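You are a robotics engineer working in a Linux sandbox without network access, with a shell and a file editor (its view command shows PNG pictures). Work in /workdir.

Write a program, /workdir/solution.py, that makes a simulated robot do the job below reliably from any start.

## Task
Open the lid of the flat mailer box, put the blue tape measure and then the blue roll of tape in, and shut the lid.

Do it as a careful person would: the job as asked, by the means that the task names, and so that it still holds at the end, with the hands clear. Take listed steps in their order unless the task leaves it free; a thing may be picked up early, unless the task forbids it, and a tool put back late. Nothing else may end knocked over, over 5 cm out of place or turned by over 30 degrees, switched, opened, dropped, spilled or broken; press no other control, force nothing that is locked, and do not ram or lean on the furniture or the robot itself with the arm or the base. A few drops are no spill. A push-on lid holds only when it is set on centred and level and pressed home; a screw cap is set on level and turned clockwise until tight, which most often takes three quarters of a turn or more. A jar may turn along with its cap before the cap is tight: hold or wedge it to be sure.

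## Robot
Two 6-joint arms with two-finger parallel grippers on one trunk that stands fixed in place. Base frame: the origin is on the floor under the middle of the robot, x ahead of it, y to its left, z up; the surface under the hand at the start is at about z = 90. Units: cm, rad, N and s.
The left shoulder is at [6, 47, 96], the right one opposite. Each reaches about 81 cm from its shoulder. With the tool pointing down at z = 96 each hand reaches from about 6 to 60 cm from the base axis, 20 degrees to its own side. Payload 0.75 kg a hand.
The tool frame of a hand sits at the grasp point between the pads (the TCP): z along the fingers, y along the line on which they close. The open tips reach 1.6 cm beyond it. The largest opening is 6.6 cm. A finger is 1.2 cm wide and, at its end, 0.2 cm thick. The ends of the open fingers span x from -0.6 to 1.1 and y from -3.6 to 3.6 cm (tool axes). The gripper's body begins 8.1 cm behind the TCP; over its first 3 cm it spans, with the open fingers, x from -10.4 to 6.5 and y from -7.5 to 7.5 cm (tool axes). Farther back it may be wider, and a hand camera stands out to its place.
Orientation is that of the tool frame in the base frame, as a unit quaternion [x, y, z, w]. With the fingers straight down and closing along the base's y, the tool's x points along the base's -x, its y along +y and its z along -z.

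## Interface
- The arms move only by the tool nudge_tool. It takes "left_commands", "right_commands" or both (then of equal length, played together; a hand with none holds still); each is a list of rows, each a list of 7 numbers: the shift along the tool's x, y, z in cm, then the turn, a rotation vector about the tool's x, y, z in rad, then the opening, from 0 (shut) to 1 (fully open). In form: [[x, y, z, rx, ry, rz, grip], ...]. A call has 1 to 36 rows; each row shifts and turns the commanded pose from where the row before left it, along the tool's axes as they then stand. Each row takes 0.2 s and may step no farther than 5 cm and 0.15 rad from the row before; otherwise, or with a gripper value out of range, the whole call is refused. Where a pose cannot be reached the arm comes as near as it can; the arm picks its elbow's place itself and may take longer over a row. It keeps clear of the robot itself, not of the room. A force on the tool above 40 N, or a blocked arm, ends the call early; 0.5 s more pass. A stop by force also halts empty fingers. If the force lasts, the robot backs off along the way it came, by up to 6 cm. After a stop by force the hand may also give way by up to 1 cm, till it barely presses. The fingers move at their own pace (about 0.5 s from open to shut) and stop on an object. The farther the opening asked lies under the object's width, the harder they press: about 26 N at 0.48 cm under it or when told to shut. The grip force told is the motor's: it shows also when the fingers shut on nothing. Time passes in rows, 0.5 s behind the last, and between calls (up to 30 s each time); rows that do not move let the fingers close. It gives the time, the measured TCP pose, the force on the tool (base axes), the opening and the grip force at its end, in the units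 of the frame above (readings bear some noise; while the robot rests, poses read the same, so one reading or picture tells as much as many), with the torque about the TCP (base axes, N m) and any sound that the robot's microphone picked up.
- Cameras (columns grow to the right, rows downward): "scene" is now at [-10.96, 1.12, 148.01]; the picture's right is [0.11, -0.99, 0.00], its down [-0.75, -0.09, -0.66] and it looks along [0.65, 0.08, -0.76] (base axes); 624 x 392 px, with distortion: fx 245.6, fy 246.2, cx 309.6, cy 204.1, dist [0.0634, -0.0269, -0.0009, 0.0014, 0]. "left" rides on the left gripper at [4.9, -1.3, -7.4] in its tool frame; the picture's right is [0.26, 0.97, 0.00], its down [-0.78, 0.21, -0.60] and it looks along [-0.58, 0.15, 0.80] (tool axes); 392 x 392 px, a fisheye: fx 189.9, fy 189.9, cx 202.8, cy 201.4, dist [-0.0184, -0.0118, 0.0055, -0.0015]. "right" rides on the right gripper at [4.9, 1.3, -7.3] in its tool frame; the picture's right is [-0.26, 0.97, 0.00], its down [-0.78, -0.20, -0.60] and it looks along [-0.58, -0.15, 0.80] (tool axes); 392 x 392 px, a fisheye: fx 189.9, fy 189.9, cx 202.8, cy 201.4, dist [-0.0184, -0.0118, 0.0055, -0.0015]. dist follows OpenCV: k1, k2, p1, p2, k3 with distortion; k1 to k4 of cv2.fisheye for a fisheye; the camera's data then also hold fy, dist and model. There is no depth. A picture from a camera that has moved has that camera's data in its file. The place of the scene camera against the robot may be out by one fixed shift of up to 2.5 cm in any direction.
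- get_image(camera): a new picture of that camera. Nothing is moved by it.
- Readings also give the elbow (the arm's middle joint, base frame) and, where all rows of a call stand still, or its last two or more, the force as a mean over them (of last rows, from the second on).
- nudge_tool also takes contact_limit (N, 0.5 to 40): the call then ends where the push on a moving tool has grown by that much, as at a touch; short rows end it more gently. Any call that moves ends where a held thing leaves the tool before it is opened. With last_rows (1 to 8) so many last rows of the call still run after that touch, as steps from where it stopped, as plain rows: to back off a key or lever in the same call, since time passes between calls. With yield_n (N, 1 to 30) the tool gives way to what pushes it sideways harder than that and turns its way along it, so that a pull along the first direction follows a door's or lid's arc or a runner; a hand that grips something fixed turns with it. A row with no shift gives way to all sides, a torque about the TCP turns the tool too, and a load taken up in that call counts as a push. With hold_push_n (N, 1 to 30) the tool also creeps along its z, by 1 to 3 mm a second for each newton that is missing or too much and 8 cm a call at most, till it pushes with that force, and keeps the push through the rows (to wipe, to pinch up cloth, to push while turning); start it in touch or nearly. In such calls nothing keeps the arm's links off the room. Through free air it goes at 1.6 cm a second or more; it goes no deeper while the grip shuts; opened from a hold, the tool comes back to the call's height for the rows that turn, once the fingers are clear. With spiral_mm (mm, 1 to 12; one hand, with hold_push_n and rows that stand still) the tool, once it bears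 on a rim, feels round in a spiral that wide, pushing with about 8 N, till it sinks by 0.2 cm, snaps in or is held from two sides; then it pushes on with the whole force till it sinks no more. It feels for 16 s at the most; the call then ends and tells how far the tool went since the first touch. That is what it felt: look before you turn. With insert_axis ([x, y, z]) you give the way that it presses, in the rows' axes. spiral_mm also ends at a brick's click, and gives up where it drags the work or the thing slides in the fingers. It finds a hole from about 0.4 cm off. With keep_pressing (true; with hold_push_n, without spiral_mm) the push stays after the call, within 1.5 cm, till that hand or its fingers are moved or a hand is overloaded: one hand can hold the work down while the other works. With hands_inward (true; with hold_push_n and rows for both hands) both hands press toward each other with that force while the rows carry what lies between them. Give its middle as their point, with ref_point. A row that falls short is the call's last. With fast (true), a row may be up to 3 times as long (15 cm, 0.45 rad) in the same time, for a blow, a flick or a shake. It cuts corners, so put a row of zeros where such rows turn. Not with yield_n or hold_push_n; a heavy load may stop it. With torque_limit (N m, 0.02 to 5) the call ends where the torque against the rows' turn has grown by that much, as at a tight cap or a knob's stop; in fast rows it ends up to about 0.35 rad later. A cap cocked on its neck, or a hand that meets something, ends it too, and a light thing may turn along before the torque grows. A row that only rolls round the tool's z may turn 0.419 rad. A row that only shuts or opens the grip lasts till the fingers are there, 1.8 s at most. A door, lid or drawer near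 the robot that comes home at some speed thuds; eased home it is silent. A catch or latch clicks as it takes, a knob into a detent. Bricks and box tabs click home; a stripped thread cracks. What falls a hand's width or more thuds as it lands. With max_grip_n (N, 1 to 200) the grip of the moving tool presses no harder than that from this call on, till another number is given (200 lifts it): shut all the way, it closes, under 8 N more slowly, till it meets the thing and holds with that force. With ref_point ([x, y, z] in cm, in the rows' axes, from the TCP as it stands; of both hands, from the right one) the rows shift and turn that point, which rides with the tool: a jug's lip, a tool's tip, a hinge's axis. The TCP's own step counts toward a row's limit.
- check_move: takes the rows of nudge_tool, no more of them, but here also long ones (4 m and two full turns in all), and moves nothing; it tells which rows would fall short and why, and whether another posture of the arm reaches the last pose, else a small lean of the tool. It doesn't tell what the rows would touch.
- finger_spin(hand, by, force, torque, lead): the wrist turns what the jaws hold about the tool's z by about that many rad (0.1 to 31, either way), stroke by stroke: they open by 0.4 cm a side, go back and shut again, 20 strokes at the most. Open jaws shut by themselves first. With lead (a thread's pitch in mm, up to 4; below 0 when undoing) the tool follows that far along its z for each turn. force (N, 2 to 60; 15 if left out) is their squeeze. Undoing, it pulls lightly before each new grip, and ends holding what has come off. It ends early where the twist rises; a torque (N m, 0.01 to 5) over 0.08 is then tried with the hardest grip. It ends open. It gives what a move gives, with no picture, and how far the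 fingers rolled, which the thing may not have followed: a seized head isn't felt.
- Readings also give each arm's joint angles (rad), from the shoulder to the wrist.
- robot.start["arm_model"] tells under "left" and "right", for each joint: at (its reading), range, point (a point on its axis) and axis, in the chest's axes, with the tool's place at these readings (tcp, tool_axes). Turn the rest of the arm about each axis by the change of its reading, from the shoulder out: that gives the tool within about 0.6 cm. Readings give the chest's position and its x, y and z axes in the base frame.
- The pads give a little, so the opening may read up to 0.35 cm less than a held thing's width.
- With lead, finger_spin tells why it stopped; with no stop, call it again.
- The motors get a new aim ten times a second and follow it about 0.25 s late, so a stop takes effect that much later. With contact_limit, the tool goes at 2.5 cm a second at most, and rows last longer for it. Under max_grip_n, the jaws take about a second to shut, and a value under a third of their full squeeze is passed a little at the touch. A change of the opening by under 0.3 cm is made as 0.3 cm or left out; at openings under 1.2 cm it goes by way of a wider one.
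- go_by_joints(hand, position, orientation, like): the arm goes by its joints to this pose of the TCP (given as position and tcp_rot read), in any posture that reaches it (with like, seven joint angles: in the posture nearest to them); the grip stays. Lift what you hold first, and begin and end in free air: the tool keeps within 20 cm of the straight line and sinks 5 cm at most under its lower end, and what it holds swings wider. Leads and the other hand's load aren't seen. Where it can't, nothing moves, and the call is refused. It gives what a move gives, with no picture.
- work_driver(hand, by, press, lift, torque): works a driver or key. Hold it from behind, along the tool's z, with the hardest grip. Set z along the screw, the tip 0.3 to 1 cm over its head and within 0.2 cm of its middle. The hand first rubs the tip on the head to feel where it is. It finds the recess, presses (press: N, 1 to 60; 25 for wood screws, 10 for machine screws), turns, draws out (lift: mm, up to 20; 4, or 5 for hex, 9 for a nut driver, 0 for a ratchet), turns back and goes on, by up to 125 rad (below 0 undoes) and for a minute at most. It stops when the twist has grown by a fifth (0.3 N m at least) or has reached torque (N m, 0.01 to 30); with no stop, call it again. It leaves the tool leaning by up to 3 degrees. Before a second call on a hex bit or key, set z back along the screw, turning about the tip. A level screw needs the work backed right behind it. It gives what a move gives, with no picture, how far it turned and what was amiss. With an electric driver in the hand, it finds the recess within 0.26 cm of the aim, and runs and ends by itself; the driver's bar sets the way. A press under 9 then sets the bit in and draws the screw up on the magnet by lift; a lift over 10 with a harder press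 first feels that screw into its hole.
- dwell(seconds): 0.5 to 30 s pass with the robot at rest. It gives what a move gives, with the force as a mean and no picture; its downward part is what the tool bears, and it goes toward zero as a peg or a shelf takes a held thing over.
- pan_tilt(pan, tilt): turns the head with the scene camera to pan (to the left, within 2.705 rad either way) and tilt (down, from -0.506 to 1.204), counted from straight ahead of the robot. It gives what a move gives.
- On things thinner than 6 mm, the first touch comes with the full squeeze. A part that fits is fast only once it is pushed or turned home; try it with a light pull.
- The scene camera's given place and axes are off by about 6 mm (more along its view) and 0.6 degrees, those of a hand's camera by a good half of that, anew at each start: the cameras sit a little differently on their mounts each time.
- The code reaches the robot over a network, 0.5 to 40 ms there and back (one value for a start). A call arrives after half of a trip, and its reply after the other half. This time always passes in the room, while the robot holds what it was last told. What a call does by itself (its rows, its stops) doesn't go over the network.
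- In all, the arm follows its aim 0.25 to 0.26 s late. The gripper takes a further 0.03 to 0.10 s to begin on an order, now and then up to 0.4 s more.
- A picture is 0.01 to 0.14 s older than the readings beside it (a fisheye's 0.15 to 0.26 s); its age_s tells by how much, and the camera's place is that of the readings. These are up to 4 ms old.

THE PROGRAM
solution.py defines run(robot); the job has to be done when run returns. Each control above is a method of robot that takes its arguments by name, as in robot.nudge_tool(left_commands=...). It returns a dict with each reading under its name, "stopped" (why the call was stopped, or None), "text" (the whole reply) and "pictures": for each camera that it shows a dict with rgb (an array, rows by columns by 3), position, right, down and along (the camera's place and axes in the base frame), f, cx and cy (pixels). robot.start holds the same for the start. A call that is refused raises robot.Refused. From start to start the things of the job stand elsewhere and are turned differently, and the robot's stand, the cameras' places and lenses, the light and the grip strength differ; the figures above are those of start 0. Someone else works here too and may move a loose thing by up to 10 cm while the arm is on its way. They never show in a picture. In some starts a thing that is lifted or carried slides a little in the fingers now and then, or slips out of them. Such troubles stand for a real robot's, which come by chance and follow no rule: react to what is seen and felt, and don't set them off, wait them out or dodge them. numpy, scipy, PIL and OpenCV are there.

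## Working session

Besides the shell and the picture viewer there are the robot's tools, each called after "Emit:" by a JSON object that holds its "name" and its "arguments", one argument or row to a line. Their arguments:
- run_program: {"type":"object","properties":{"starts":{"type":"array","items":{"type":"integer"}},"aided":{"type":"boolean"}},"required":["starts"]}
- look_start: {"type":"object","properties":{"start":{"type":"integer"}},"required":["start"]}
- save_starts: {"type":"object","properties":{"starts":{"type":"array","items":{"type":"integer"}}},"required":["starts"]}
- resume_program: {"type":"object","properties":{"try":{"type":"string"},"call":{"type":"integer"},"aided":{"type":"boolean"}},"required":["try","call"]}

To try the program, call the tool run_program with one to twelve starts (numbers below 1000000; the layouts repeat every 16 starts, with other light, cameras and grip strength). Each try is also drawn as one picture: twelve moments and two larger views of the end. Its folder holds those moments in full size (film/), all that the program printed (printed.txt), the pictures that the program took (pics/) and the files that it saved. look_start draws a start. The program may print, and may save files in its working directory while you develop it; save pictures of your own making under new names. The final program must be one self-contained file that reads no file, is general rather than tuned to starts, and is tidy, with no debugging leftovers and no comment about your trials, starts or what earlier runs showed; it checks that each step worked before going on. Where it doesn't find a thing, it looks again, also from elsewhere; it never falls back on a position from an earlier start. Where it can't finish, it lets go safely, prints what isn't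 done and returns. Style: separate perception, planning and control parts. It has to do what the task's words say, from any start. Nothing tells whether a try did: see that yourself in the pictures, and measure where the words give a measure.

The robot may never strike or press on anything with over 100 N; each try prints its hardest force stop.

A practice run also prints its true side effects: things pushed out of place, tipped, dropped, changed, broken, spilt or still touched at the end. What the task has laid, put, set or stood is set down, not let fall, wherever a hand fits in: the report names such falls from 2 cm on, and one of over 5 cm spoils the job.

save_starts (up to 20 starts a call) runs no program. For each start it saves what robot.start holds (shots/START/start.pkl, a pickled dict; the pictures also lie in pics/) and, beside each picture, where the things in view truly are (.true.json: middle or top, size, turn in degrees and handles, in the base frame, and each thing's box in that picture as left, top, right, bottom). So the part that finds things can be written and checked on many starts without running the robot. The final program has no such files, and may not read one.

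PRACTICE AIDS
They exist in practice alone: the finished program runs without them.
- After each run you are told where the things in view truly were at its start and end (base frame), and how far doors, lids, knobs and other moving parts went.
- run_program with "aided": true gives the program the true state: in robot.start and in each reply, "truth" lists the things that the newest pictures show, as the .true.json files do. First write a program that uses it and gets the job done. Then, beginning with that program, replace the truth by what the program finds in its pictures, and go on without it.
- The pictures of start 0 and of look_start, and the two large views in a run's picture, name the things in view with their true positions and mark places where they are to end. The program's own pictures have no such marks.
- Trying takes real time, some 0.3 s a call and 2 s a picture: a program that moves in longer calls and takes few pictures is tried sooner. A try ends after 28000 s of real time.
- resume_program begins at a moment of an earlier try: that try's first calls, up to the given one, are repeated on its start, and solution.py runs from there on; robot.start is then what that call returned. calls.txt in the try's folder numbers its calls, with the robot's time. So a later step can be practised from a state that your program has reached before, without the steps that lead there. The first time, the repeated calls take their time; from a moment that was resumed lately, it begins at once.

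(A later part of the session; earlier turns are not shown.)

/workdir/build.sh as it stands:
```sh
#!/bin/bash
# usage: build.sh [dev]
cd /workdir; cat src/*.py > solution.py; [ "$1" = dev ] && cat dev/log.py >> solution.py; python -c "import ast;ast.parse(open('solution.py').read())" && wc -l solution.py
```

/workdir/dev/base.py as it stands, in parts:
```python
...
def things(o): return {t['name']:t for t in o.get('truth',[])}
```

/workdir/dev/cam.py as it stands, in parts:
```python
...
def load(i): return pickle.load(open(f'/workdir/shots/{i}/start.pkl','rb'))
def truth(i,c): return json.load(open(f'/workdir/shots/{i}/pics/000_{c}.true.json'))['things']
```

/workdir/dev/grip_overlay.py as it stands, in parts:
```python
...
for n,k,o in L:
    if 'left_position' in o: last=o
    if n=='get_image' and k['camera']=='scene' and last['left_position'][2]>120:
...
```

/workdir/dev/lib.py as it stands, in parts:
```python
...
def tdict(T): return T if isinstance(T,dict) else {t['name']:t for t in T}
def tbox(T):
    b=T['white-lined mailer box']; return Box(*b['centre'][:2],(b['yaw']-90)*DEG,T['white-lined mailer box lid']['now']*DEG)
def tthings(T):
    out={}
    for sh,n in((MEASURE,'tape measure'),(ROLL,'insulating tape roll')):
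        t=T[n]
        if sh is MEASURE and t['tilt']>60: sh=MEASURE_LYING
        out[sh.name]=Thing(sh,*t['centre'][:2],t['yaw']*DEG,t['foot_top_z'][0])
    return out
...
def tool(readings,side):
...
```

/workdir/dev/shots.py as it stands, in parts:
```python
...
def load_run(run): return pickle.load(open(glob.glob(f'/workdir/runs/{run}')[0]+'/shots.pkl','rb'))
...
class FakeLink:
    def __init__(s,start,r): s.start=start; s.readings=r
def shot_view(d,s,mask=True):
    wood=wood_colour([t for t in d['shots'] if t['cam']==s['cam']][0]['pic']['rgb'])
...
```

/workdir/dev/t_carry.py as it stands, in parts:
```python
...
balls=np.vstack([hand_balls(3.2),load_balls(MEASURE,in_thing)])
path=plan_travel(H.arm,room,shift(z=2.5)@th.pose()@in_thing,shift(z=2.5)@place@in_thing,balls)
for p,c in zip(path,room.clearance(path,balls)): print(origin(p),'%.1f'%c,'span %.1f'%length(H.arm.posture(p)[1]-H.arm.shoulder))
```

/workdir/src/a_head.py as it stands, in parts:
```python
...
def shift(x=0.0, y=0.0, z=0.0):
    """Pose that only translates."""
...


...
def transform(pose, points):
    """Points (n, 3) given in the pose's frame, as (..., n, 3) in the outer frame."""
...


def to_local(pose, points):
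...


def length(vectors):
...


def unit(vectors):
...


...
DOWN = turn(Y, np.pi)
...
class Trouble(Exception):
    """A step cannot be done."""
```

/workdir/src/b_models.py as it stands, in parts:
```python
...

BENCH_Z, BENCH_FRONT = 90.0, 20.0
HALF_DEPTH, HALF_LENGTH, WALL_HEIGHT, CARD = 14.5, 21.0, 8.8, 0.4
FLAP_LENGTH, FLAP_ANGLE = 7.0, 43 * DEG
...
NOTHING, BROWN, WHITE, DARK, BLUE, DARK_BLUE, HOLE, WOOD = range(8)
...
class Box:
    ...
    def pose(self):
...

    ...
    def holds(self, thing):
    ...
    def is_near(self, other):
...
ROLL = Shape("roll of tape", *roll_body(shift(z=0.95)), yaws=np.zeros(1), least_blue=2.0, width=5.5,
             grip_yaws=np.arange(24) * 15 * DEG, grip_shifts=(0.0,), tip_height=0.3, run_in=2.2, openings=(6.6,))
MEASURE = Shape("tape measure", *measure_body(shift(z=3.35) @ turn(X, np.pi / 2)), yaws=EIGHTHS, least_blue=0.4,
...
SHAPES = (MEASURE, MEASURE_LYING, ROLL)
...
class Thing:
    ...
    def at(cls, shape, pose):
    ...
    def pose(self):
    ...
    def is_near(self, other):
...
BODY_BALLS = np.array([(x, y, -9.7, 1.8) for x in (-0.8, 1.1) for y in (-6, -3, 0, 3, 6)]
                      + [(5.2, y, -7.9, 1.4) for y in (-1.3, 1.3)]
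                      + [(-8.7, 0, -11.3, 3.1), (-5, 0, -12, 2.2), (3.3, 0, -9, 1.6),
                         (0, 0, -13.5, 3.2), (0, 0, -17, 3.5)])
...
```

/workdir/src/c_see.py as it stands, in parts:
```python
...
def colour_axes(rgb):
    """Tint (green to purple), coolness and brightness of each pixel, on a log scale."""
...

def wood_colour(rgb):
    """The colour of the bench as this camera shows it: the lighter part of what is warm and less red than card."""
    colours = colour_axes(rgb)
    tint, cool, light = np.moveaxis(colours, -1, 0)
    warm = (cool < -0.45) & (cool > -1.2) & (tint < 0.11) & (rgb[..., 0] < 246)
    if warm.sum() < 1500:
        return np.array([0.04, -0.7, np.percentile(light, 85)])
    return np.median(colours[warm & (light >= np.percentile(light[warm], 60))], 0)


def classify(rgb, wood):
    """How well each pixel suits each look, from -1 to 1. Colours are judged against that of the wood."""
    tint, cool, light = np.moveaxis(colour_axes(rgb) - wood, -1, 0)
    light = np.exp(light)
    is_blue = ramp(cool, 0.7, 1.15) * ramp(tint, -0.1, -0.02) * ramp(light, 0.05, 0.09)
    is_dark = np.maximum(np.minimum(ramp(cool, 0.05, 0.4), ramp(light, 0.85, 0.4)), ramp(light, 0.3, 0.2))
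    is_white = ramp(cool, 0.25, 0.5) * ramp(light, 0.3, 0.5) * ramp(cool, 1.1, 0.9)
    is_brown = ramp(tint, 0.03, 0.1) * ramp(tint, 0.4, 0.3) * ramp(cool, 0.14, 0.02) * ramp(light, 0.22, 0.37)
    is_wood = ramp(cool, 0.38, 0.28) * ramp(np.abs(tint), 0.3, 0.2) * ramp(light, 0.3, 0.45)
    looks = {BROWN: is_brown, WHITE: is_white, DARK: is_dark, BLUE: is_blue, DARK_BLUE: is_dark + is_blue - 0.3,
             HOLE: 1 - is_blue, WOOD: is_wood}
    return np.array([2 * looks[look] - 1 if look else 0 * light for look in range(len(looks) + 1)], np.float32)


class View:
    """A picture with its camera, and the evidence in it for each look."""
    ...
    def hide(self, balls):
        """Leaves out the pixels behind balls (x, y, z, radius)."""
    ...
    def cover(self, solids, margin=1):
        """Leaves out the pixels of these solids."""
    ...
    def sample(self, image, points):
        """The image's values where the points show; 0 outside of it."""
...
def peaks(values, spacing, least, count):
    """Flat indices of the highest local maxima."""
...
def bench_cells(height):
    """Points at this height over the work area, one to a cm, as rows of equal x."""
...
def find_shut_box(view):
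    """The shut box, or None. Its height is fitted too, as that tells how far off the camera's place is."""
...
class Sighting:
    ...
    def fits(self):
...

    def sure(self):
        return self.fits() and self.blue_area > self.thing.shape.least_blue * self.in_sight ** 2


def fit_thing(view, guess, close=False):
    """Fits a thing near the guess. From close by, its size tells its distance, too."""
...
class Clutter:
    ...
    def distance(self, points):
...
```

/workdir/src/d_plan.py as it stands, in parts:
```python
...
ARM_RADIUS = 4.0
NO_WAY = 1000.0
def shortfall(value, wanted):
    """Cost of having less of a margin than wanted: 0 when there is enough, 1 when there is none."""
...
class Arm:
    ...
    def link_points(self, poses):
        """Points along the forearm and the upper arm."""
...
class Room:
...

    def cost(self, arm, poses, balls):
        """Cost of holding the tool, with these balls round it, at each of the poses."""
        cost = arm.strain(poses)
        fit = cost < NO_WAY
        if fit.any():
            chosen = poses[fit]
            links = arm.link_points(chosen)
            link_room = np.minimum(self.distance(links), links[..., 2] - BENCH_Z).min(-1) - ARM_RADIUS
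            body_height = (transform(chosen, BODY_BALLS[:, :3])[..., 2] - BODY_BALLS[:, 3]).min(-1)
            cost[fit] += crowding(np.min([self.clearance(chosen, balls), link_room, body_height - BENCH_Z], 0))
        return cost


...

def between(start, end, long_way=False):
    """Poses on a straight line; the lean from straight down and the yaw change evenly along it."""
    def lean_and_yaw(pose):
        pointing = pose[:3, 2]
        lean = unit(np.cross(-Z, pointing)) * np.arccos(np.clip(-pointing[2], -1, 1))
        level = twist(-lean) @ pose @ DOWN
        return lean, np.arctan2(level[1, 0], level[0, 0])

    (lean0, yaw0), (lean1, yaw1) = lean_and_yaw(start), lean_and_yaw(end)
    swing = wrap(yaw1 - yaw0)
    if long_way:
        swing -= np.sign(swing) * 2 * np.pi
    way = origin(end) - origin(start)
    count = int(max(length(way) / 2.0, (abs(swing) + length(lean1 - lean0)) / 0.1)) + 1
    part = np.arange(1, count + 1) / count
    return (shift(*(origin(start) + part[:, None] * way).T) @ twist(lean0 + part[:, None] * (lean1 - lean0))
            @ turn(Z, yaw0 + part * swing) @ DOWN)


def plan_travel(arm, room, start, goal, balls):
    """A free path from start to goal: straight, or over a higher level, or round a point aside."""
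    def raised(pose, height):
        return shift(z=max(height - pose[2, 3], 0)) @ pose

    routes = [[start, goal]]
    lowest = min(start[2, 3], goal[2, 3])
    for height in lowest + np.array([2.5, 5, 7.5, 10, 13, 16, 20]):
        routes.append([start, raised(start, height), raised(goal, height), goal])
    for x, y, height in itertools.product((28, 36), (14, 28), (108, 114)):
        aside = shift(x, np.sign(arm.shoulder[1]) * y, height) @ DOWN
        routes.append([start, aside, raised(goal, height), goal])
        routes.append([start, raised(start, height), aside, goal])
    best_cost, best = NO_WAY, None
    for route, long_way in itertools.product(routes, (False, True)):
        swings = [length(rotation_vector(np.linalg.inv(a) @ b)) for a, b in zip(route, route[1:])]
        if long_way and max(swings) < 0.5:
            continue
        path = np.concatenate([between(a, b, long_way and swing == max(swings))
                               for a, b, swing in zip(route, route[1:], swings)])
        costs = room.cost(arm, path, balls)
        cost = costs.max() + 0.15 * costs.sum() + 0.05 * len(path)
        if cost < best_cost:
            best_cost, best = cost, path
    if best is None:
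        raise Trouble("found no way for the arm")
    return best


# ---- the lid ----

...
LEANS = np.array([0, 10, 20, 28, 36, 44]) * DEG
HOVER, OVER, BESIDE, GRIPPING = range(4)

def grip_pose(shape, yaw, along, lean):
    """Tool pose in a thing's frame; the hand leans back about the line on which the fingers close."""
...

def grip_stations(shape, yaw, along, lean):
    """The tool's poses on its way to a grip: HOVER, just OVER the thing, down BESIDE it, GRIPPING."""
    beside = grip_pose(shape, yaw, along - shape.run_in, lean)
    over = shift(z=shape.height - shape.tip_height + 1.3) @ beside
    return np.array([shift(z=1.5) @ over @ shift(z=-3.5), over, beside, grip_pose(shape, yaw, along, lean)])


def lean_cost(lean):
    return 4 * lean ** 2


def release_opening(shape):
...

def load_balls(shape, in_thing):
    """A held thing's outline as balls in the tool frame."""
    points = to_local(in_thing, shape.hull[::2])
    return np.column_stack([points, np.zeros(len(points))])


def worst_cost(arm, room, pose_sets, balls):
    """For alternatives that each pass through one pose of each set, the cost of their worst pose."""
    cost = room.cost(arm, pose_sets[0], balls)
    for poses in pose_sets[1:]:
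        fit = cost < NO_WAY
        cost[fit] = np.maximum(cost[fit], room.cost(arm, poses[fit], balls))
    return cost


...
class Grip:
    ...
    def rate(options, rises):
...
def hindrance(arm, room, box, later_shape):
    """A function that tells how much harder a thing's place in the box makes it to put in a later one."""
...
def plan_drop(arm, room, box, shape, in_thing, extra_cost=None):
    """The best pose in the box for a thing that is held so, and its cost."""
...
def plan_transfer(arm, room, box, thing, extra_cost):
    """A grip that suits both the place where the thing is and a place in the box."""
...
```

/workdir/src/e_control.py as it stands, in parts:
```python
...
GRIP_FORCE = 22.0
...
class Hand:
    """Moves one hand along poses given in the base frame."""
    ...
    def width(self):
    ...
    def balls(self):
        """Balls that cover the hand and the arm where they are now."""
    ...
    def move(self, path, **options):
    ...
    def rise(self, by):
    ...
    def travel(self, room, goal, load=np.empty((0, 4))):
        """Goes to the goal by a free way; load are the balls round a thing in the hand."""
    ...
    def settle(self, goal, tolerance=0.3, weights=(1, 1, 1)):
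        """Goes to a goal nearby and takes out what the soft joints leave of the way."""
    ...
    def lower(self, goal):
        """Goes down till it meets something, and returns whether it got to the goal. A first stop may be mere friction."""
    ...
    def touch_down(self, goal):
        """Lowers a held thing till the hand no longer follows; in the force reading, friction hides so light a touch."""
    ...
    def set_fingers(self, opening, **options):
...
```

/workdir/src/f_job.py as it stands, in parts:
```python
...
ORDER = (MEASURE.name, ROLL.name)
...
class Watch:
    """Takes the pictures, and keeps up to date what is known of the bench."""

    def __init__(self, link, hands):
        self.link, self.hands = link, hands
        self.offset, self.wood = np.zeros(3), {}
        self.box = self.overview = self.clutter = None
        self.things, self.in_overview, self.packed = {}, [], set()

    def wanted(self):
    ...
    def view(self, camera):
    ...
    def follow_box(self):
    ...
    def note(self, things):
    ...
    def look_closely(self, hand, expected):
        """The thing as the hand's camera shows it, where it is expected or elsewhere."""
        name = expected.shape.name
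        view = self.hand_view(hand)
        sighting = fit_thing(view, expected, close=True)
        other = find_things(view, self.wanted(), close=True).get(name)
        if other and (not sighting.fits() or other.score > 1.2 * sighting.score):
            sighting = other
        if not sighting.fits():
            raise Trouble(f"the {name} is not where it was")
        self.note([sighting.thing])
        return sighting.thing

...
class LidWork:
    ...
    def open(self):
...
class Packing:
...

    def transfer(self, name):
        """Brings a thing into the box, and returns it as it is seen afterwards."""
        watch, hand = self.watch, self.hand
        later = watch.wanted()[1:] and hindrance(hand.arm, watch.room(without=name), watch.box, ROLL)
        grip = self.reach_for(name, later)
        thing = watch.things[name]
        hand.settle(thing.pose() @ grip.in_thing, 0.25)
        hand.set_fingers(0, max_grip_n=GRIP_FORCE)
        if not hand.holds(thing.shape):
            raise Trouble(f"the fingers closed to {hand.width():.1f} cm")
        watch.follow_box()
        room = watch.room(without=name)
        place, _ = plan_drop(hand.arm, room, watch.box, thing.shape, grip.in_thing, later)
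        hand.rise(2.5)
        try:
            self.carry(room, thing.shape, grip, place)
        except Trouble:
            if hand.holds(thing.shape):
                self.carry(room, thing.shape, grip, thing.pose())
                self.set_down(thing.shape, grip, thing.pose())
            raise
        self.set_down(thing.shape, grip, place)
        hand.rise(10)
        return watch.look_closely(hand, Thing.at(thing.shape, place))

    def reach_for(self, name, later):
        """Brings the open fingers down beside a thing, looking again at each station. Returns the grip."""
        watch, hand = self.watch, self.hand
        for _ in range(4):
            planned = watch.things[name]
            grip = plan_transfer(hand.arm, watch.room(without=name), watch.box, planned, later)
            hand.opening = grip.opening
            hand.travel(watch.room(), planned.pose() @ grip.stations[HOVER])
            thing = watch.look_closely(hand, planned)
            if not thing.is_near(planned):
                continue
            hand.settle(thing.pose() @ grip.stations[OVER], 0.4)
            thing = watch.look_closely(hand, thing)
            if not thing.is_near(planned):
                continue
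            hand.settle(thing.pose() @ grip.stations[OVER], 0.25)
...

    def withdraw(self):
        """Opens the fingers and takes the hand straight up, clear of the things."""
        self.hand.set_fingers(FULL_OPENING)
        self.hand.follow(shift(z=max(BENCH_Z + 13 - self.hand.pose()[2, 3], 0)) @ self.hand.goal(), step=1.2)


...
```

View /workdir/dev/m0.png

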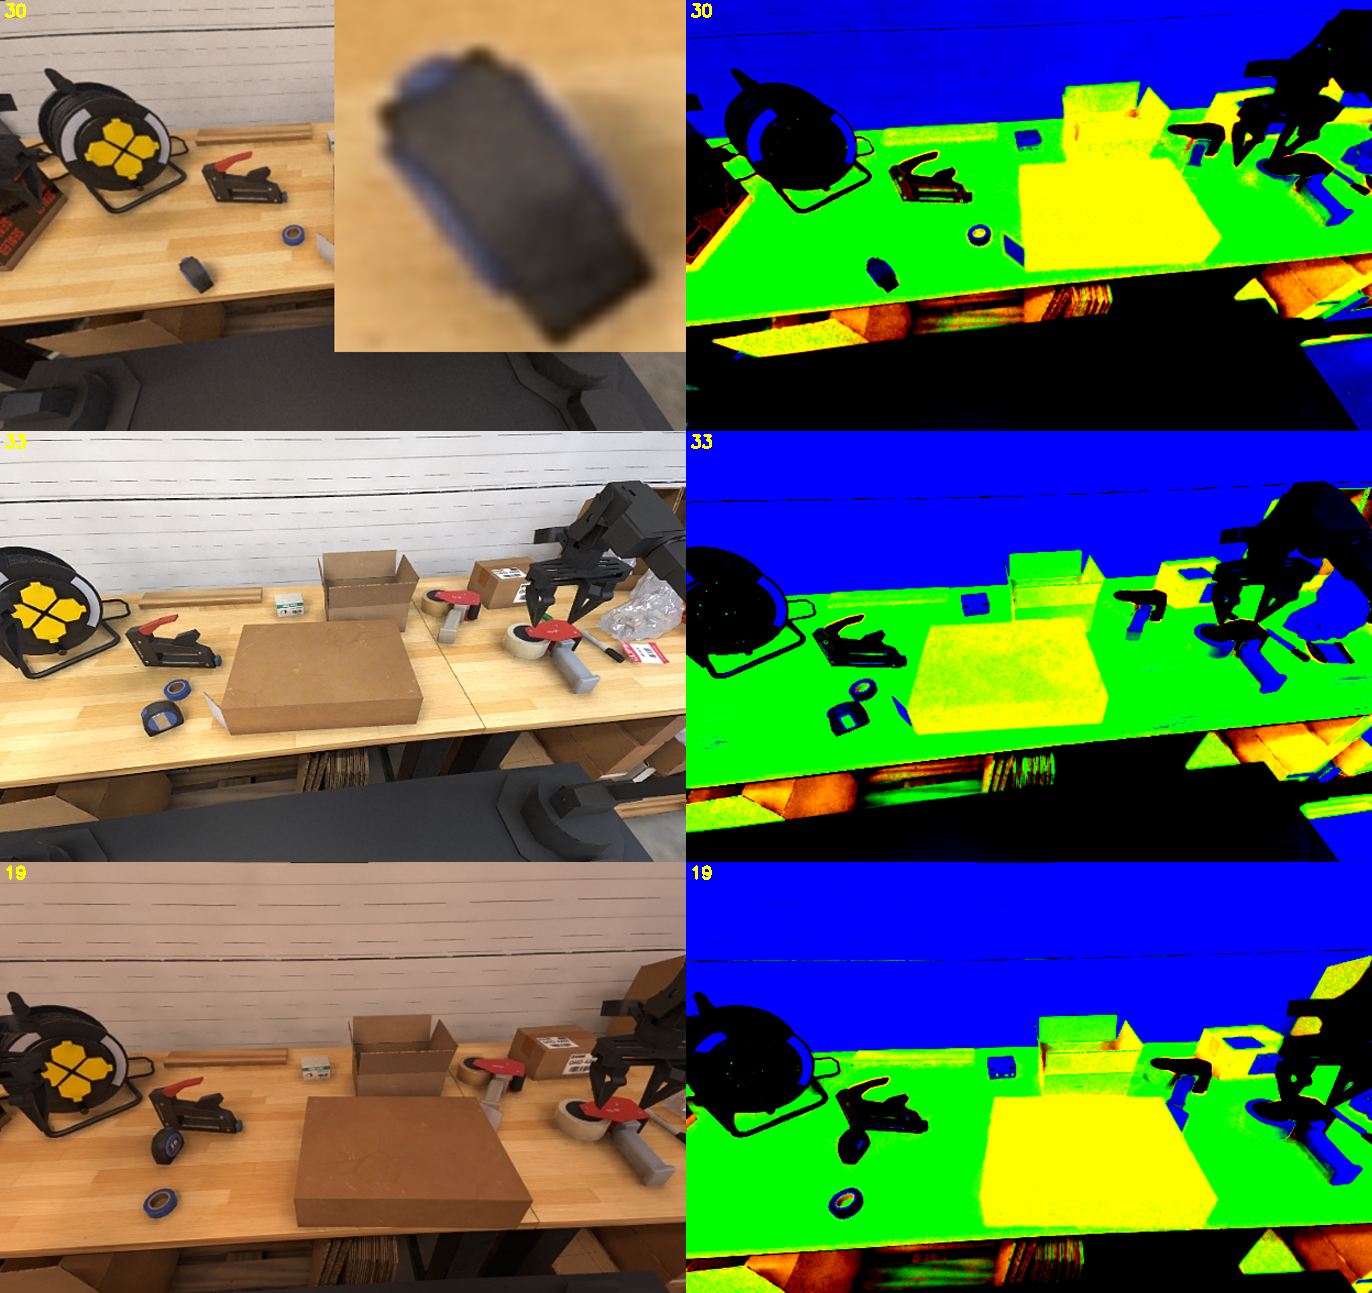

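```bash
cd /workdir && python - <<'EOF'
p='src/c_see.py'; s=open(p).read()
old=s[s.index('def wood_colour('):s.index('def classify(')]
new='''def wood_colour(rgb):
    """The colour of the bench as this camera shows it: of what is warm and light, the part less red than card."""
    colours = colour_axes(cv2.blur(rgb, (3, 3)))
    tint, cool, light = np.moveaxis(colours, -1, 0)
    wood = (cool < -0.45) & (cool > -1.3) & (rgb[..., 0] < 246)
    if wood.sum() < 1500:
        return np.array([0.04, -0.7, np.percentile(light, 85)])
    wood &= light >= np.percentile(light[wood], 65)
    return np.median(colours[wood & (tint < np.percentile(tint[wood], 15) + 0.08)], 0)


'''
s=s.replace(old,new); open(p,'w').write(s)
EOF
cd dev && cat > t_false.py <<'EOF'
"""True sightings against the best false ones (true things covered)."""
from shots import *
def row(s): return np.array([s.score,s.agreement,s.in_sight,s.blue_area])
def false_ones(v,close):
    cells = bench_cells(2.0)[:, :, 0]; view=v
    seen = view.sample(view.clear, cells)
    blue, dark = (view.sample((view.evidence[look] + 1) / 2 * view.clear, cells) for look in (BLUE, DARK))
    core, surround = (ndimage.gaussian_filter(dark, width) / (ndimage.gaussian_filter(seen, width) + 0.01) for width in (2, 5))
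    interest = ((core - 0.7 * surround) * np.sqrt(ndimage.gaussian_filter(blue, 2))* (surround < 0.7) * (cells[..., 0] > BENCH_FRONT))
    S=[fit_thing(view, Thing(shape, x, y), close) for x, y, _ in cells.reshape(-1, 3)[peaks(interest, 5, 0.005, 3)] for shape in SHAPES]
    return [s for s in S if s.fits() and s.blue_area>0.1]
def report(tag,v,T,close,names):
    tt=tthings(T); out=[]
    for n in names: out.append('%s %s'%(n[:4],row(fit_thing(v,tt[n],close))))
    v.cover(tt.values(),6 if close else 4); F=sorted(false_ones(v,close),key=lambda s:-s.score)
    print(tag,*out,'| false',*['%d(%.0f,%.0f)%s'%(SHAPES.index(s.thing.shape),s.thing.x,s.thing.y,row(s)) for s in F[:2]],flush=True)
if sys.argv[1]=='scene':
    for i in range(0,36):
        st=load(i); T=tdict(truth(i,'scene')); tb=tbox(T); pic=st['pictures']['scene']; wood=wood_colour(pic['rgb'])
        def mk(off):
            v=View(pic,wood,off)
            for side in('left','right'): v.hide(Hand(FakeLink(st,st),side).balls())
            return v
        b=find_shut_box(mk(0)); report('%d %s'%(i,wood),mk(np.array([tb.x-b.x,tb.y-b.y,90-b.z])),T,False,ORDER[:1])
else:
    for run in sys.argv[2:]:
        d=load_run(run); last=None
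        for i,s in enumerate(d['shots']):
            if s['cam']!='left': continue
            n=ORDER[len(s['packed'])]; p=np.array(s['readings']['left_position'])
            if (n,round(p[2]/3),round(p[1]/5)) in d.setdefault('done',[]): continue
            d['done'].append((n,round(p[2]/3),round(p[1]/5)))
            report('%s s%d z%.0f'%(run[-2:],i,p[2]),shot_view(d,s),s['truth'],True,[n])
EOF
(python t_false.py scene > a.txt & python t_false.py hand 006_start0 006_start1 007_start3 007_start8 > b.txt; wait; cat a.txt b.txt | sed 's/  */ /g')
```

```text
0 [-0.01 -0.64 5.19] tape [21.33 0.68 1. 7.93] | false
1 [ 0.04 -0.7 5.44] tape [22.41 0.59 1. 8.28] | false
2 [ 0.03 -0.85 5.41] tape [14.6 0.64 1. 3.93] | false
3 [ 0.01 -0.7 5.44] tape [20.6 0.72 1. 6.28] | false 1(43,-74)[11.82 0.49 0.54 0.47] 0(45,-74)[10.52 0.48 0.47 0.47]
4 [ 0.05 -0.77 5.33] tape [23.63 0.77 1. 10.33] | false
5 [ 0.02 -0.78 5.34] tape [19.82 0.65 1. 6.59] | false
6 [ 0.02 -0.67 5.32] tape [14.37 0.82 1. 0.96] | false 2(55,31)[6.41 0.41 1. 0.38]
7 [ 0.03 -0.69 5.36] tape [22.96 0.58 1. 8.29] | false 2(54,22)[4.13 0.36 0.93 0.2 ]
8 [ 0.03 -0.75 5.2 ] tape [36.38 0.88 1. 17.09] | false
9 [ 0.03 -0.72 5.38] tape [21.65 0.74 1. 3.83] | false
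10 [ 0.08 -0.82 5.4 ] tape [14.02 0.77 1. 4.22] | false 1(47,-73)[13.3 0.61 0.48 0.61]
11 [ 0.06 -0.69 5.28] tape [31.31 0.9 1. 12.83] | false 2(56,32)[5.87 0.34 1. 0.59]
12 [ 0.05 -0.69 5.37] tape [15.43 0.67 1. 4.85] | false
13 [ 0. -0.73 5.33] tape [30.26 0.87 1. 13.12] | false
14 [ 0.03 -0.79 5.22] tape [22.5 0.81 1. 2.93] | false 1(74,50)[10.31 0.33 1. 0.51]
15 [-0. -0.73 5.3 ] tape [17.51 0.71 1. 3.32] | false 1(21,70)[23.86 0.85 0.83 0.24] 0(20,66)[22.51 0.8 0.96 0.27]
16 [ 0.01 -0.67 5.33] tape [20.7 0.7 1. 6.61] | false 1(48,-73)[15.77 0.42 0.85 2.09] 0(49,-73)[13.29 0.34 0.78 2.03]
17 [ 0.02 -0.67 5.33] tape [19.04 0.6 1. 6.56] | false
18 [-0.02 -0.69 5.35] tape [13.74 0.59 1. 3.3 ] | false
19 [ 0.1 -0.93 5.31] tape [24.95 0.79 1. 9.06] | false
20 [ 0.05 -0.74 5.23] tape [31.41 0.98 1. 13.02] | false
21 [ 0.01 -0.65 5.33] tape [21.86 0.74 1. 6.12] | false 2(60,26)[4.73 0.34 1. 0.47]
22 [-0.02 -0.62 5.34] tape [16.95 0.84 1. 1.73] | false 2(55,32)[6.62 0.4 1. 0.46]
23 [-0. -0.65 5.44] tape [21.28 0.44 1. 7.72] | false
24 [ 0.03 -0.76 5.3 ] tape [26.98 0.73 1. 10.34] | false
25 [ 0.06 -0.73 5.28] tape [19.39 0.69 1. 3.29] | false
26 [ 0.02 -0.67 5.38] tape [18.43 0.84 1. 4.83] | false
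27 [ 0.01 -0.77 5.37] tape [24.72 0.83 1. 8.53] | false 2(54,32)[4.77 0.43 0.9 0.69] 0(42,-63)[3.95 0.33 1. 0.68]
28 [ 0.04 -0.75 5.43] tape [20.31 0.78 1. 6.21] | false
29 [-0.02 -0.59 5.29] tape [31.49 0.86 1. 12.26] | false
30 [ 0.02 -0.66 5.42] tape [15.96 0.66 1. 0.45] | false
31 [ 0.02 -0.7 5.22] tape [18.15 0.73 1. 3.44] | false 1(22,-37)[17.12 0.77 1. 0.18] 2(23,-36)[7.99 0.61 1. 0.18]
32 [ 0.03 -0.72 5.43] tape [19.87 0.57 1. 6.63] | false
33 [-0.01 -0.59 5.44] tape [29.79 0.7 1. 12.1 ] | false
34 [ 0.02 -0.65 5.19] tape [18.05 0.66 1. 5.29] | false
35 [ 0.04 -0.72 5.3 ] tape [26.94 0.79 1. 8.04] | false
t0 s14 z104 tape [16.67 0.84 1. 1.65] | false
t0 s15 z100 tape [17.68 0.83 1. 1.75] | false 1(62,25)[7.45 0.3 1. 0.11] 2(62,23)[5.47 0.34 1. 0.11]
t0 s16 z102 tape [16.79 0.84 1. 1.65] | false
t0 s25 z96 tape [17.92 0.86 1. 1.47] | false 1(63,25)[8.73 0.47 1. 0.12] 2(60,32)[5.86 0.87 0.94 2.91]
t0 s27 z108 tape [12.78 0.97 1. 2.3 ] | false 0(51,2)[4.38 0.47 0.44 0.96] 2(58,25)[3.88 0.4 0.49 0.55]
t0 s30 z101 roll [29.41 1.23 1. 8.29] | false
t0 s31 z95 roll [18.6 1.69 0.56 8.19] | false
t0 s34 z94 roll [31.23 1.47 1. 11.5 ] | false 1(61,27)[8.31 0.51 0.84 0.2 ] 2(61,25)[6.5 0.41 1. 0.16]
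t0 s36 z103 roll [27.58 1.31 1. 9.43] | false
t1 s15 z104 tape [17.67 0.87 1. 4.39] | false 0(23,28)[12.27 0.78 0.99 0.13] 0(23,26)[10.9 0.68 1. 0.39]
t1 s16 z100 tape [20.09 0.98 1. 5.7 ] | false 1(20,21)[8.19 0.79 0.64 0.52] 0(22,20)[8.02 0.7 0.92 1.21]
t1 s17 z95 tape [19.53 0.99 1. 5.87] | false 1(21,26)[8.35 0.85 0.42 0.26] 2(22,25)[3.59 0.47 0.5 0.15]
t1 s19 z105 tape [18.51 1.14 1. 5.6 ] | false
t1 s22 z101 roll [31.8 1.46 1. 11.12] | false 1(22,16)[6.86 0.84 0.4 0.34] 2(23,15)[3.23 0.43 0.54 0.27]
t1 s23 z95 roll [29.85 1.53 1. 11.3 ] | false 0(72,19)[8.69 0.76 0.85 0.26] 1(80,14)[4.61 0.81 0.83 0.1 ]
t1 s24 z92 roll [25.91 1.59 1. 11.22] | false 1(56,27)[6.33 0.37 0.77 0.29] 0(78,20)[1.97 0.54 0.42 0.12]
t1 s26 z101 roll [32.47 1.51 1. 12.1 ] | false 2(41,-7)[2.6 0.54 0.51 0.49]
t3 s14 z105 tape [13.05 0.81 1. 0.88] | false 1(57,26)[7.44 0.31 0.89 0.35] 1(58,35)[7.22 0.44 0.97 1.78]
t3 s16 z100 tape [15.24 0.85 1. 1.59] | false 1(56,26)[8.39 0.59 0.64 0.21] 0(54,27)[6.75 0.41 0.43 0.2 ]
t3 s17 z96 tape [14.03 0.74 1. 1.04] | false 1(73,32)[7.2 1.01 0.67 2.63] 0(69,32)[7. 0.79 0.69 1.46]
t3 s20 z101 tape [13.22 0.81 1. 0.97] | false 1(56,26)[7.74 0.53 0.65 0.39] 0(59,36)[6.24 0.36 1. 2.07]
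t3 s27 z105 tape [11.9 0.93 1. 1.8 ] | false 0(50,-7)[6.82 0.51 0.54 3.34] 2(55,-10)[4.99 0.58 0.92 2.78]
t3 s30 z100 roll [33.48 1.55 1. 12.24] | false
t3 s32 z95 roll [32.38 1.57 1. 12.48] | false
t3 s33 z92 roll [28.36 1.68 1. 12.74] | false 1(60,21)[9.06 0.38 1. 0.55] 1(60,23)[7.65 0.35 1. 0.4 ]
t3 s53 z101 roll [27.28 1.43 1. 10.75] | false 0(37,-5)[5.99 0.5 0.61 2.44] 2(40,-8)[5.05 0.61 0.83 1.69]
t8 s14 z104 tape [15.41 0.77 1. 1.05] | false
t8 s15 z100 tape [16.18 0.82 1. 1.14] | false
t8 s16 z96 tape [15.62 0.86 1. 0.66] | false
t8 s18 z103 tape [15.95 0.81 1. 1.06] | false
t8 s22 z105 tape [13.48 0.78 1. 2.05] | false 1(28,-15)[9.32 0.78 0.76 0.53] 2(32,-19)[3.88 0.79 0.58 0.65]
t8 s25 z100 roll [27.19 1.4 1. 10.17] | false 0(21,15)[10.55 0.82 0.9 0.48] 1(21,15)[10.53 0.8 0.99 0.38]
t8 s26 z95 roll [24.48 1.49 1. 10.12] | false
t8 s27 z92 roll [19.15 1.5 1. 8.88] | false
t8 s30 z100 roll [27.52 1.41 1. 10.31] | false 0(21,15)[10.51 0.8 0.93 0.52] 1(21,14)[10.48 0.8 0.99 0.43]
```

```bash
cd /workdir && python - <<'EOF'
p='src/c_see.py'; s=open(p).read()
s=s.replace('''    def sure(self):
        return self.fits() and self.blue_area''','''    def stands_out(self):
        return self.fits() and self.score > 9.5

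    def sure(self):
        return self.stands_out() and self.blue_area''')
s=s.replace("* (surround < 0.7) * (cells[..., 0] > BENCH_FRONT))","* (surround < 0.7) * (cells[..., 0] > BENCH_FRONT) * (cells[..., 1] > LEFT_HANDS_LIMIT))")
open(p,'w').write(s)
p='src/b_models.py'; s=open(p).read()
s=s.replace("BENCH_Z, BENCH_FRONT = 90.0, 20.0\n","BENCH_Z, BENCH_FRONT, LEFT_HANDS_LIMIT = 90.0, 20.0, -30.0\n")
s=s.replace("tip_height=0.3","tip_height=0.45")
open(p,'w').write(s)

p='src/d_plan.py'; s=open(p).read()
old=s[s.index('    def cost(self, arm, poses, balls):'):s.index('def between(')]
new='''    def rate(self, arm, poses, balls):
        """The arm's strain at each pose, and the clearance of the arm and of these balls round the tool."""
        strain, clearance = arm.strain(poses), np.full(len(poses), 4.0)
        fit = strain < NO_WAY
        if fit.any():
            links = arm.link_points(poses[fit])
            link_room = np.minimum(self.distance(links), links[..., 2] - BENCH_Z).min(-1) - ARM_RADIUS
            clearance[fit] = np.min([self.clearance(poses[fit], balls), link_room, over_bench(poses[fit], BODY_BALLS)], 0)
        return strain, clearance

    def cost(self, arm, poses, balls):
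        strain, clearance = self.rate(arm, poses, balls)
        return strain + crowding(clearance)


def over_bench(poses, balls):
    return (transform(poses, balls[:, :3])[..., 2] - balls[:, 3]).min(-1) - BENCH_Z


def crowding(clearance):
    return 2 * shortfall(clearance, 4.0) + 20 * shortfall(clearance, 1.8)


'''
s=s.replace(old,new)
s=s.replace("count = int(max(length(way) / 2.0,","count = int(max(length(way) / 1.5,")
old=s[s.index('def plan_travel('):s.index('# ---- the lid ----')]
new='''def best_heights(arm, room, route, balls):
    """The cheapest way to follow a route while going up and down as needed, and its cost.

    The arm sags on its way, so every cm of clearance counts, up to five or so.
    """
    ends = route[[0, -1], 2, 3]
    levels = np.unique(np.append(np.arange(ends.min(), BENCH_Z + 35), ends))
    first, last = np.searchsorted(levels, ends)
    poses = shift(z=levels - route[:, 2, 3:]) @ route[:, None]
    strain, clearance = room.rate(arm, poses.reshape(-1, 4, 4), balls)
    clearance = np.minimum(clearance, over_bench(poses, balls).ravel())
    costs = (0.03 + 0.15 * strain + 0.1 * np.exp(np.minimum((4 - clearance) / 0.8, 7))).reshape(len(route), -1)
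    total, trail = np.where(np.arange(len(levels)) == first, 0, np.inf), []
    for cost in costs:
        summed = np.cumsum(cost) - cost / 2
        ways = total + np.abs(summed[:, None] - summed) + (cost[:, None] + cost) / 2
        trail.append(ways.argmin(1))
        total = ways.min(1)
    path, level = [], last
    for column, entries in zip(poses[::-1], trail[::-1]):
        path += [column[k] for k in dict.fromkeys((level, entries[level]))]
        level = entries[level]
    return total[last], np.array(path[::-1])


def plan_travel(arm, room, start, goal, balls):
    """A free path from start to goal: straight, with the wrist going either way round, or by a point aside."""
    routes = [between(start, goal), between(start, goal, long_way=True)]
    for x, y in itertools.product((27, 36), (14, 28, 42)):
        aside = shift(x, np.sign(arm.shoulder[1]) * y, BENCH_Z + 20) @ DOWN
        routes.append(np.concatenate([between(start, aside), between(aside, goal)]))
    cost, path = min((best_heights(arm, room, np.concatenate([[start], route]), balls) for route in routes),
                     key=lambda way: way[0])
    if cost > NO_WAY:
        raise Trouble("there is no free way for the arm")
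    return path[1:]


'''
s=s.replace(old,new)
old=s[s.index('def grip_stations('):s.index('def lean_cost(')]
new='''def grip_stations(shape, yaw, along, lean):
    """The tool's poses on its way to a grip: HOVER, just OVER the thing, down BESIDE it, AROUND it, GRIPPING."""
    gripping, short = (grip_pose(shape, yaw, along - back, lean) for back in (0, shape.run_in))
    over = shift(z=shape.height - shape.tip_height + 1.3) @ short
    return np.array([shift(z=1.5) @ over @ shift(z=-3.5), over, shift(z=0.6) @ short, shift(z=0.6) @ gripping, gripping])


'''
s=s.replace(old,new).replace("HOVER, OVER, BESIDE, GRIPPING = range(4)","HOVER, OVER, BESIDE, AROUND, GRIPPING = range(5)")
old=s[s.index('def load_balls('):s.index('def worst_cost(')]
new='''def load_balls(shape, in_thing):
    """Balls in the tool frame that cover a held thing."""
    points = shape.hull[::2] - unit(shape.hull[::2] - shape.hull.mean(0)) * 0.8
    return np.column_stack([to_local(in_thing, points), np.ones(len(points))])


'''
s=s.replace(old,new)
open(p,'w').write(s)

p='src/f_job.py'; s=open(p).read()
old=s[s.index('        if other and (not sighting.fits()'):s.index('        self.note([sighting.thing])\n        return')]
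new='''        if other and (not sighting.fits() or other.score > 1.2 * sighting.score):
            sighting = other
        if not (sighting.fits() if self.box.holds(sighting.thing) else sighting.stands_out()):
            raise Trouble(f"the {name} is not where it was")
'''
s=s.replace(old,new)
old=s[s.index('    def transfer(self, name):'):s.index('    def withdraw(self):')]
new='''    def transfer(self, name):
        """Brings a thing into the box, and returns it as it is seen afterwards."""
        watch, hand = self.watch, self.hand
        room = watch.room(without=name)
        extra_cost = hindrance(hand.arm, room, watch.box, ROLL) if name != ROLL.name else None
        grip = self.reach_for(name, extra_cost)
        thing = watch.things[name]
        self.grasp(thing, grip)
        try:
            place = self.set_down_in_box(thing.shape, grip, extra_cost)
        except Trouble:
            if hand.holds(thing.shape):
                self.set_down(thing.shape, grip, thing.pose())
            raise
        hand.set_fingers(release_opening(thing.shape))
        hand.rise(10)
        return watch.look_closely(hand, Thing.at(thing.shape, place))

    def reach_for(self, name, extra_cost):
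        """Brings the open fingers down beside a thing, with two looks at it on the way. Returns the grip."""
        watch, hand = self.watch, self.hand
        for _ in range(4):
            planned = watch.things[name]
            grip = plan_transfer(hand.arm, watch.room(without=name), watch.box, planned, extra_cost)
            hand.opening = grip.opening
            hand.travel(watch.room(), planned.pose() @ grip.stations[HOVER])
            thing = watch.look_closely(hand, planned)
            if thing.is_near(planned):
                hand.settle(thing.pose() @ grip.stations[OVER], 0.4)
                thing = watch.look_closely(hand, thing)
            if thing.is_near(planned):
                hand.settle(thing.pose() @ grip.stations[OVER], 0.25)
                if not hand.lower(thing.pose() @ grip.stations[BESIDE]):
                    raise Trouble("the fingers met something on their way down")
                return grip
        raise Trouble(f"the {name} does not stay where it is")

    def grasp(self, thing, grip):
        hand, stations = self.hand, thing.pose() @ grip.stations
        if thing.shape.run_in:
            hand.settle(stations[BESIDE], 0.4)
            hand.move(stations[AROUND], step=0.75)
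        hand.settle(stations[GRIPPING], 0.25)
        hand.set_fingers(0, max_grip_n=GRIP_FORCE)
        if not hand.holds(thing.shape):
            raise Trouble(f"the fingers closed to {hand.width():.1f} cm")

    def set_down_in_box(self, shape, grip, extra_cost):
        """Returns the place. If the hand comes to rest too high, it looks at the box again and tries once more."""
        watch, hand = self.watch, self.hand
        for _ in range(2):
            watch.follow_box()
            place, _ = plan_drop(hand.arm, watch.room(without=shape.name), watch.box, shape, grip.in_thing, extra_cost)
            if self.set_down(shape, grip, place) < 1.6:
                break
        return place

    def set_down(self, shape, grip, place):
        """Carries the held thing to a place and lowers it. Returns how far above it the hand came to rest."""
        hand, goal = self.hand, place @ grip.in_thing
        hand.rise(2.5)
        hand.travel(self.watch.room(without=shape.name), shift(z=3) @ goal, load_balls(shape, grip.in_thing))
        hand.settle(shift(z=3) @ goal, 0.4, weights=(1, 1, 0))
        hand.touch_down(goal)
        if not hand.holds(shape):
            raise Trouble(f"the {shape.name} is no longer in the fingers")
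        return hand.pose()[2, 3] - goal[2, 3]

'''
s=s.replace(old,new)
open(p,'w').write(s)
EOF
cd dev && sed -i 's/shift(z=2.5)@place/shift(z=3)@place/; s/for p,c in zip/import time; t=time.time(); plan_travel(H.arm,room,shift(z=2.5)@th.pose()@in_thing,shift(z=3)@place@in_thing,balls); print(time.time()-t)\nfor p,c in zip/' t_carry.py && python t_carry.py | tail -48 | paste - - 
```

```text
[[-0.72  0.    0.69 -0.48]	 [ 0.01  1.   -0.   -0.02]
 [-0.69  0.   -0.72  5.1 ]	 [ 0.    0.    0.    1.  ]]
[[-0.72  0.    0.69 -0.51]	 [ 0.    1.    0.    0.  ]
 [-0.69  0.   -0.72  5.02]	 [ 0.    0.    0.    1.  ]]
place [46.94 -8.71 90.4 ] 14.845216710842646	0.5621254444122314
[ 38.63  36.52 110.09] 16.9 span 35.6	[ 38.88  35.07 110.09] 16.4 span 36.0
[ 39.14  33.63 110.09] 15.7 span 36.3	[ 39.39  32.18 110.09] 15.1 span 36.7
[ 39.65  30.73 110.09] 14.5 span 37.2	[ 39.91  29.28 110.09] 14.1 span 37.7
[ 40.16  27.84 110.09] 13.7 span 38.2	[ 40.42  26.39 110.09] 13.4 span 38.8
[ 40.68  24.94 110.09] 13.2 span 39.5	[ 40.93  23.49 110.09] 12.9 span 40.2
[ 41.19  22.05 110.09] 12.6 span 40.9	[ 41.45  20.6  110.09] 12.2 span 41.6
[ 41.7   19.15 110.09] 11.7 span 42.4	[ 41.96  17.7  110.09] 11.5 span 43.2
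[ 42.21  16.26 110.09] 11.3 span 44.1	[ 42.47  14.81 110.09] 11.4 span 45.0
[ 42.73  13.36 110.09] 11.1 span 45.9	[ 42.98  11.91 110.09] 9.9 span 46.8
[ 43.24  10.47 110.09] 8.8 span 47.8	[ 43.5    9.02 110.09] 7.8 span 48.8
[ 43.75   7.57 110.09] 7.0 span 49.8	[ 44.01   6.12 110.09] 6.3 span 50.8
[ 44.27   4.68 110.09] 6.0 span 51.9	[ 44.52   3.23 110.09] 5.9 span 52.9
[ 44.78   1.78 110.09] 5.9 span 54.0	[ 45.03   0.33 110.09] 5.9 span 55.1
[ 45.29  -1.11 110.09] 6.3 span 56.2	[ 45.55  -2.56 110.09] 6.9 span 57.3
[ 45.55  -2.56 108.09] 5.2 span 56.4	[ 45.8   -4.01 108.09] 6.2 span 57.5
[ 45.8   -4.01 106.09] 5.0 span 56.6	[ 46.06  -5.46 106.09] 6.3 span 57.8
[ 46.06  -5.46 103.09] 4.5 span 56.6	[ 46.32  -6.91 103.09] 5.1 span 57.8
[ 46.32  -6.91 102.09] 4.2 span 57.5	[ 46.57  -8.35 102.09] 4.7 span 58.7
[46.57 -8.35 98.42] 2.0 span 57.5	
```

```bash
cd /workdir && ./build.sh dev
```

```text
1572 solution.py
```

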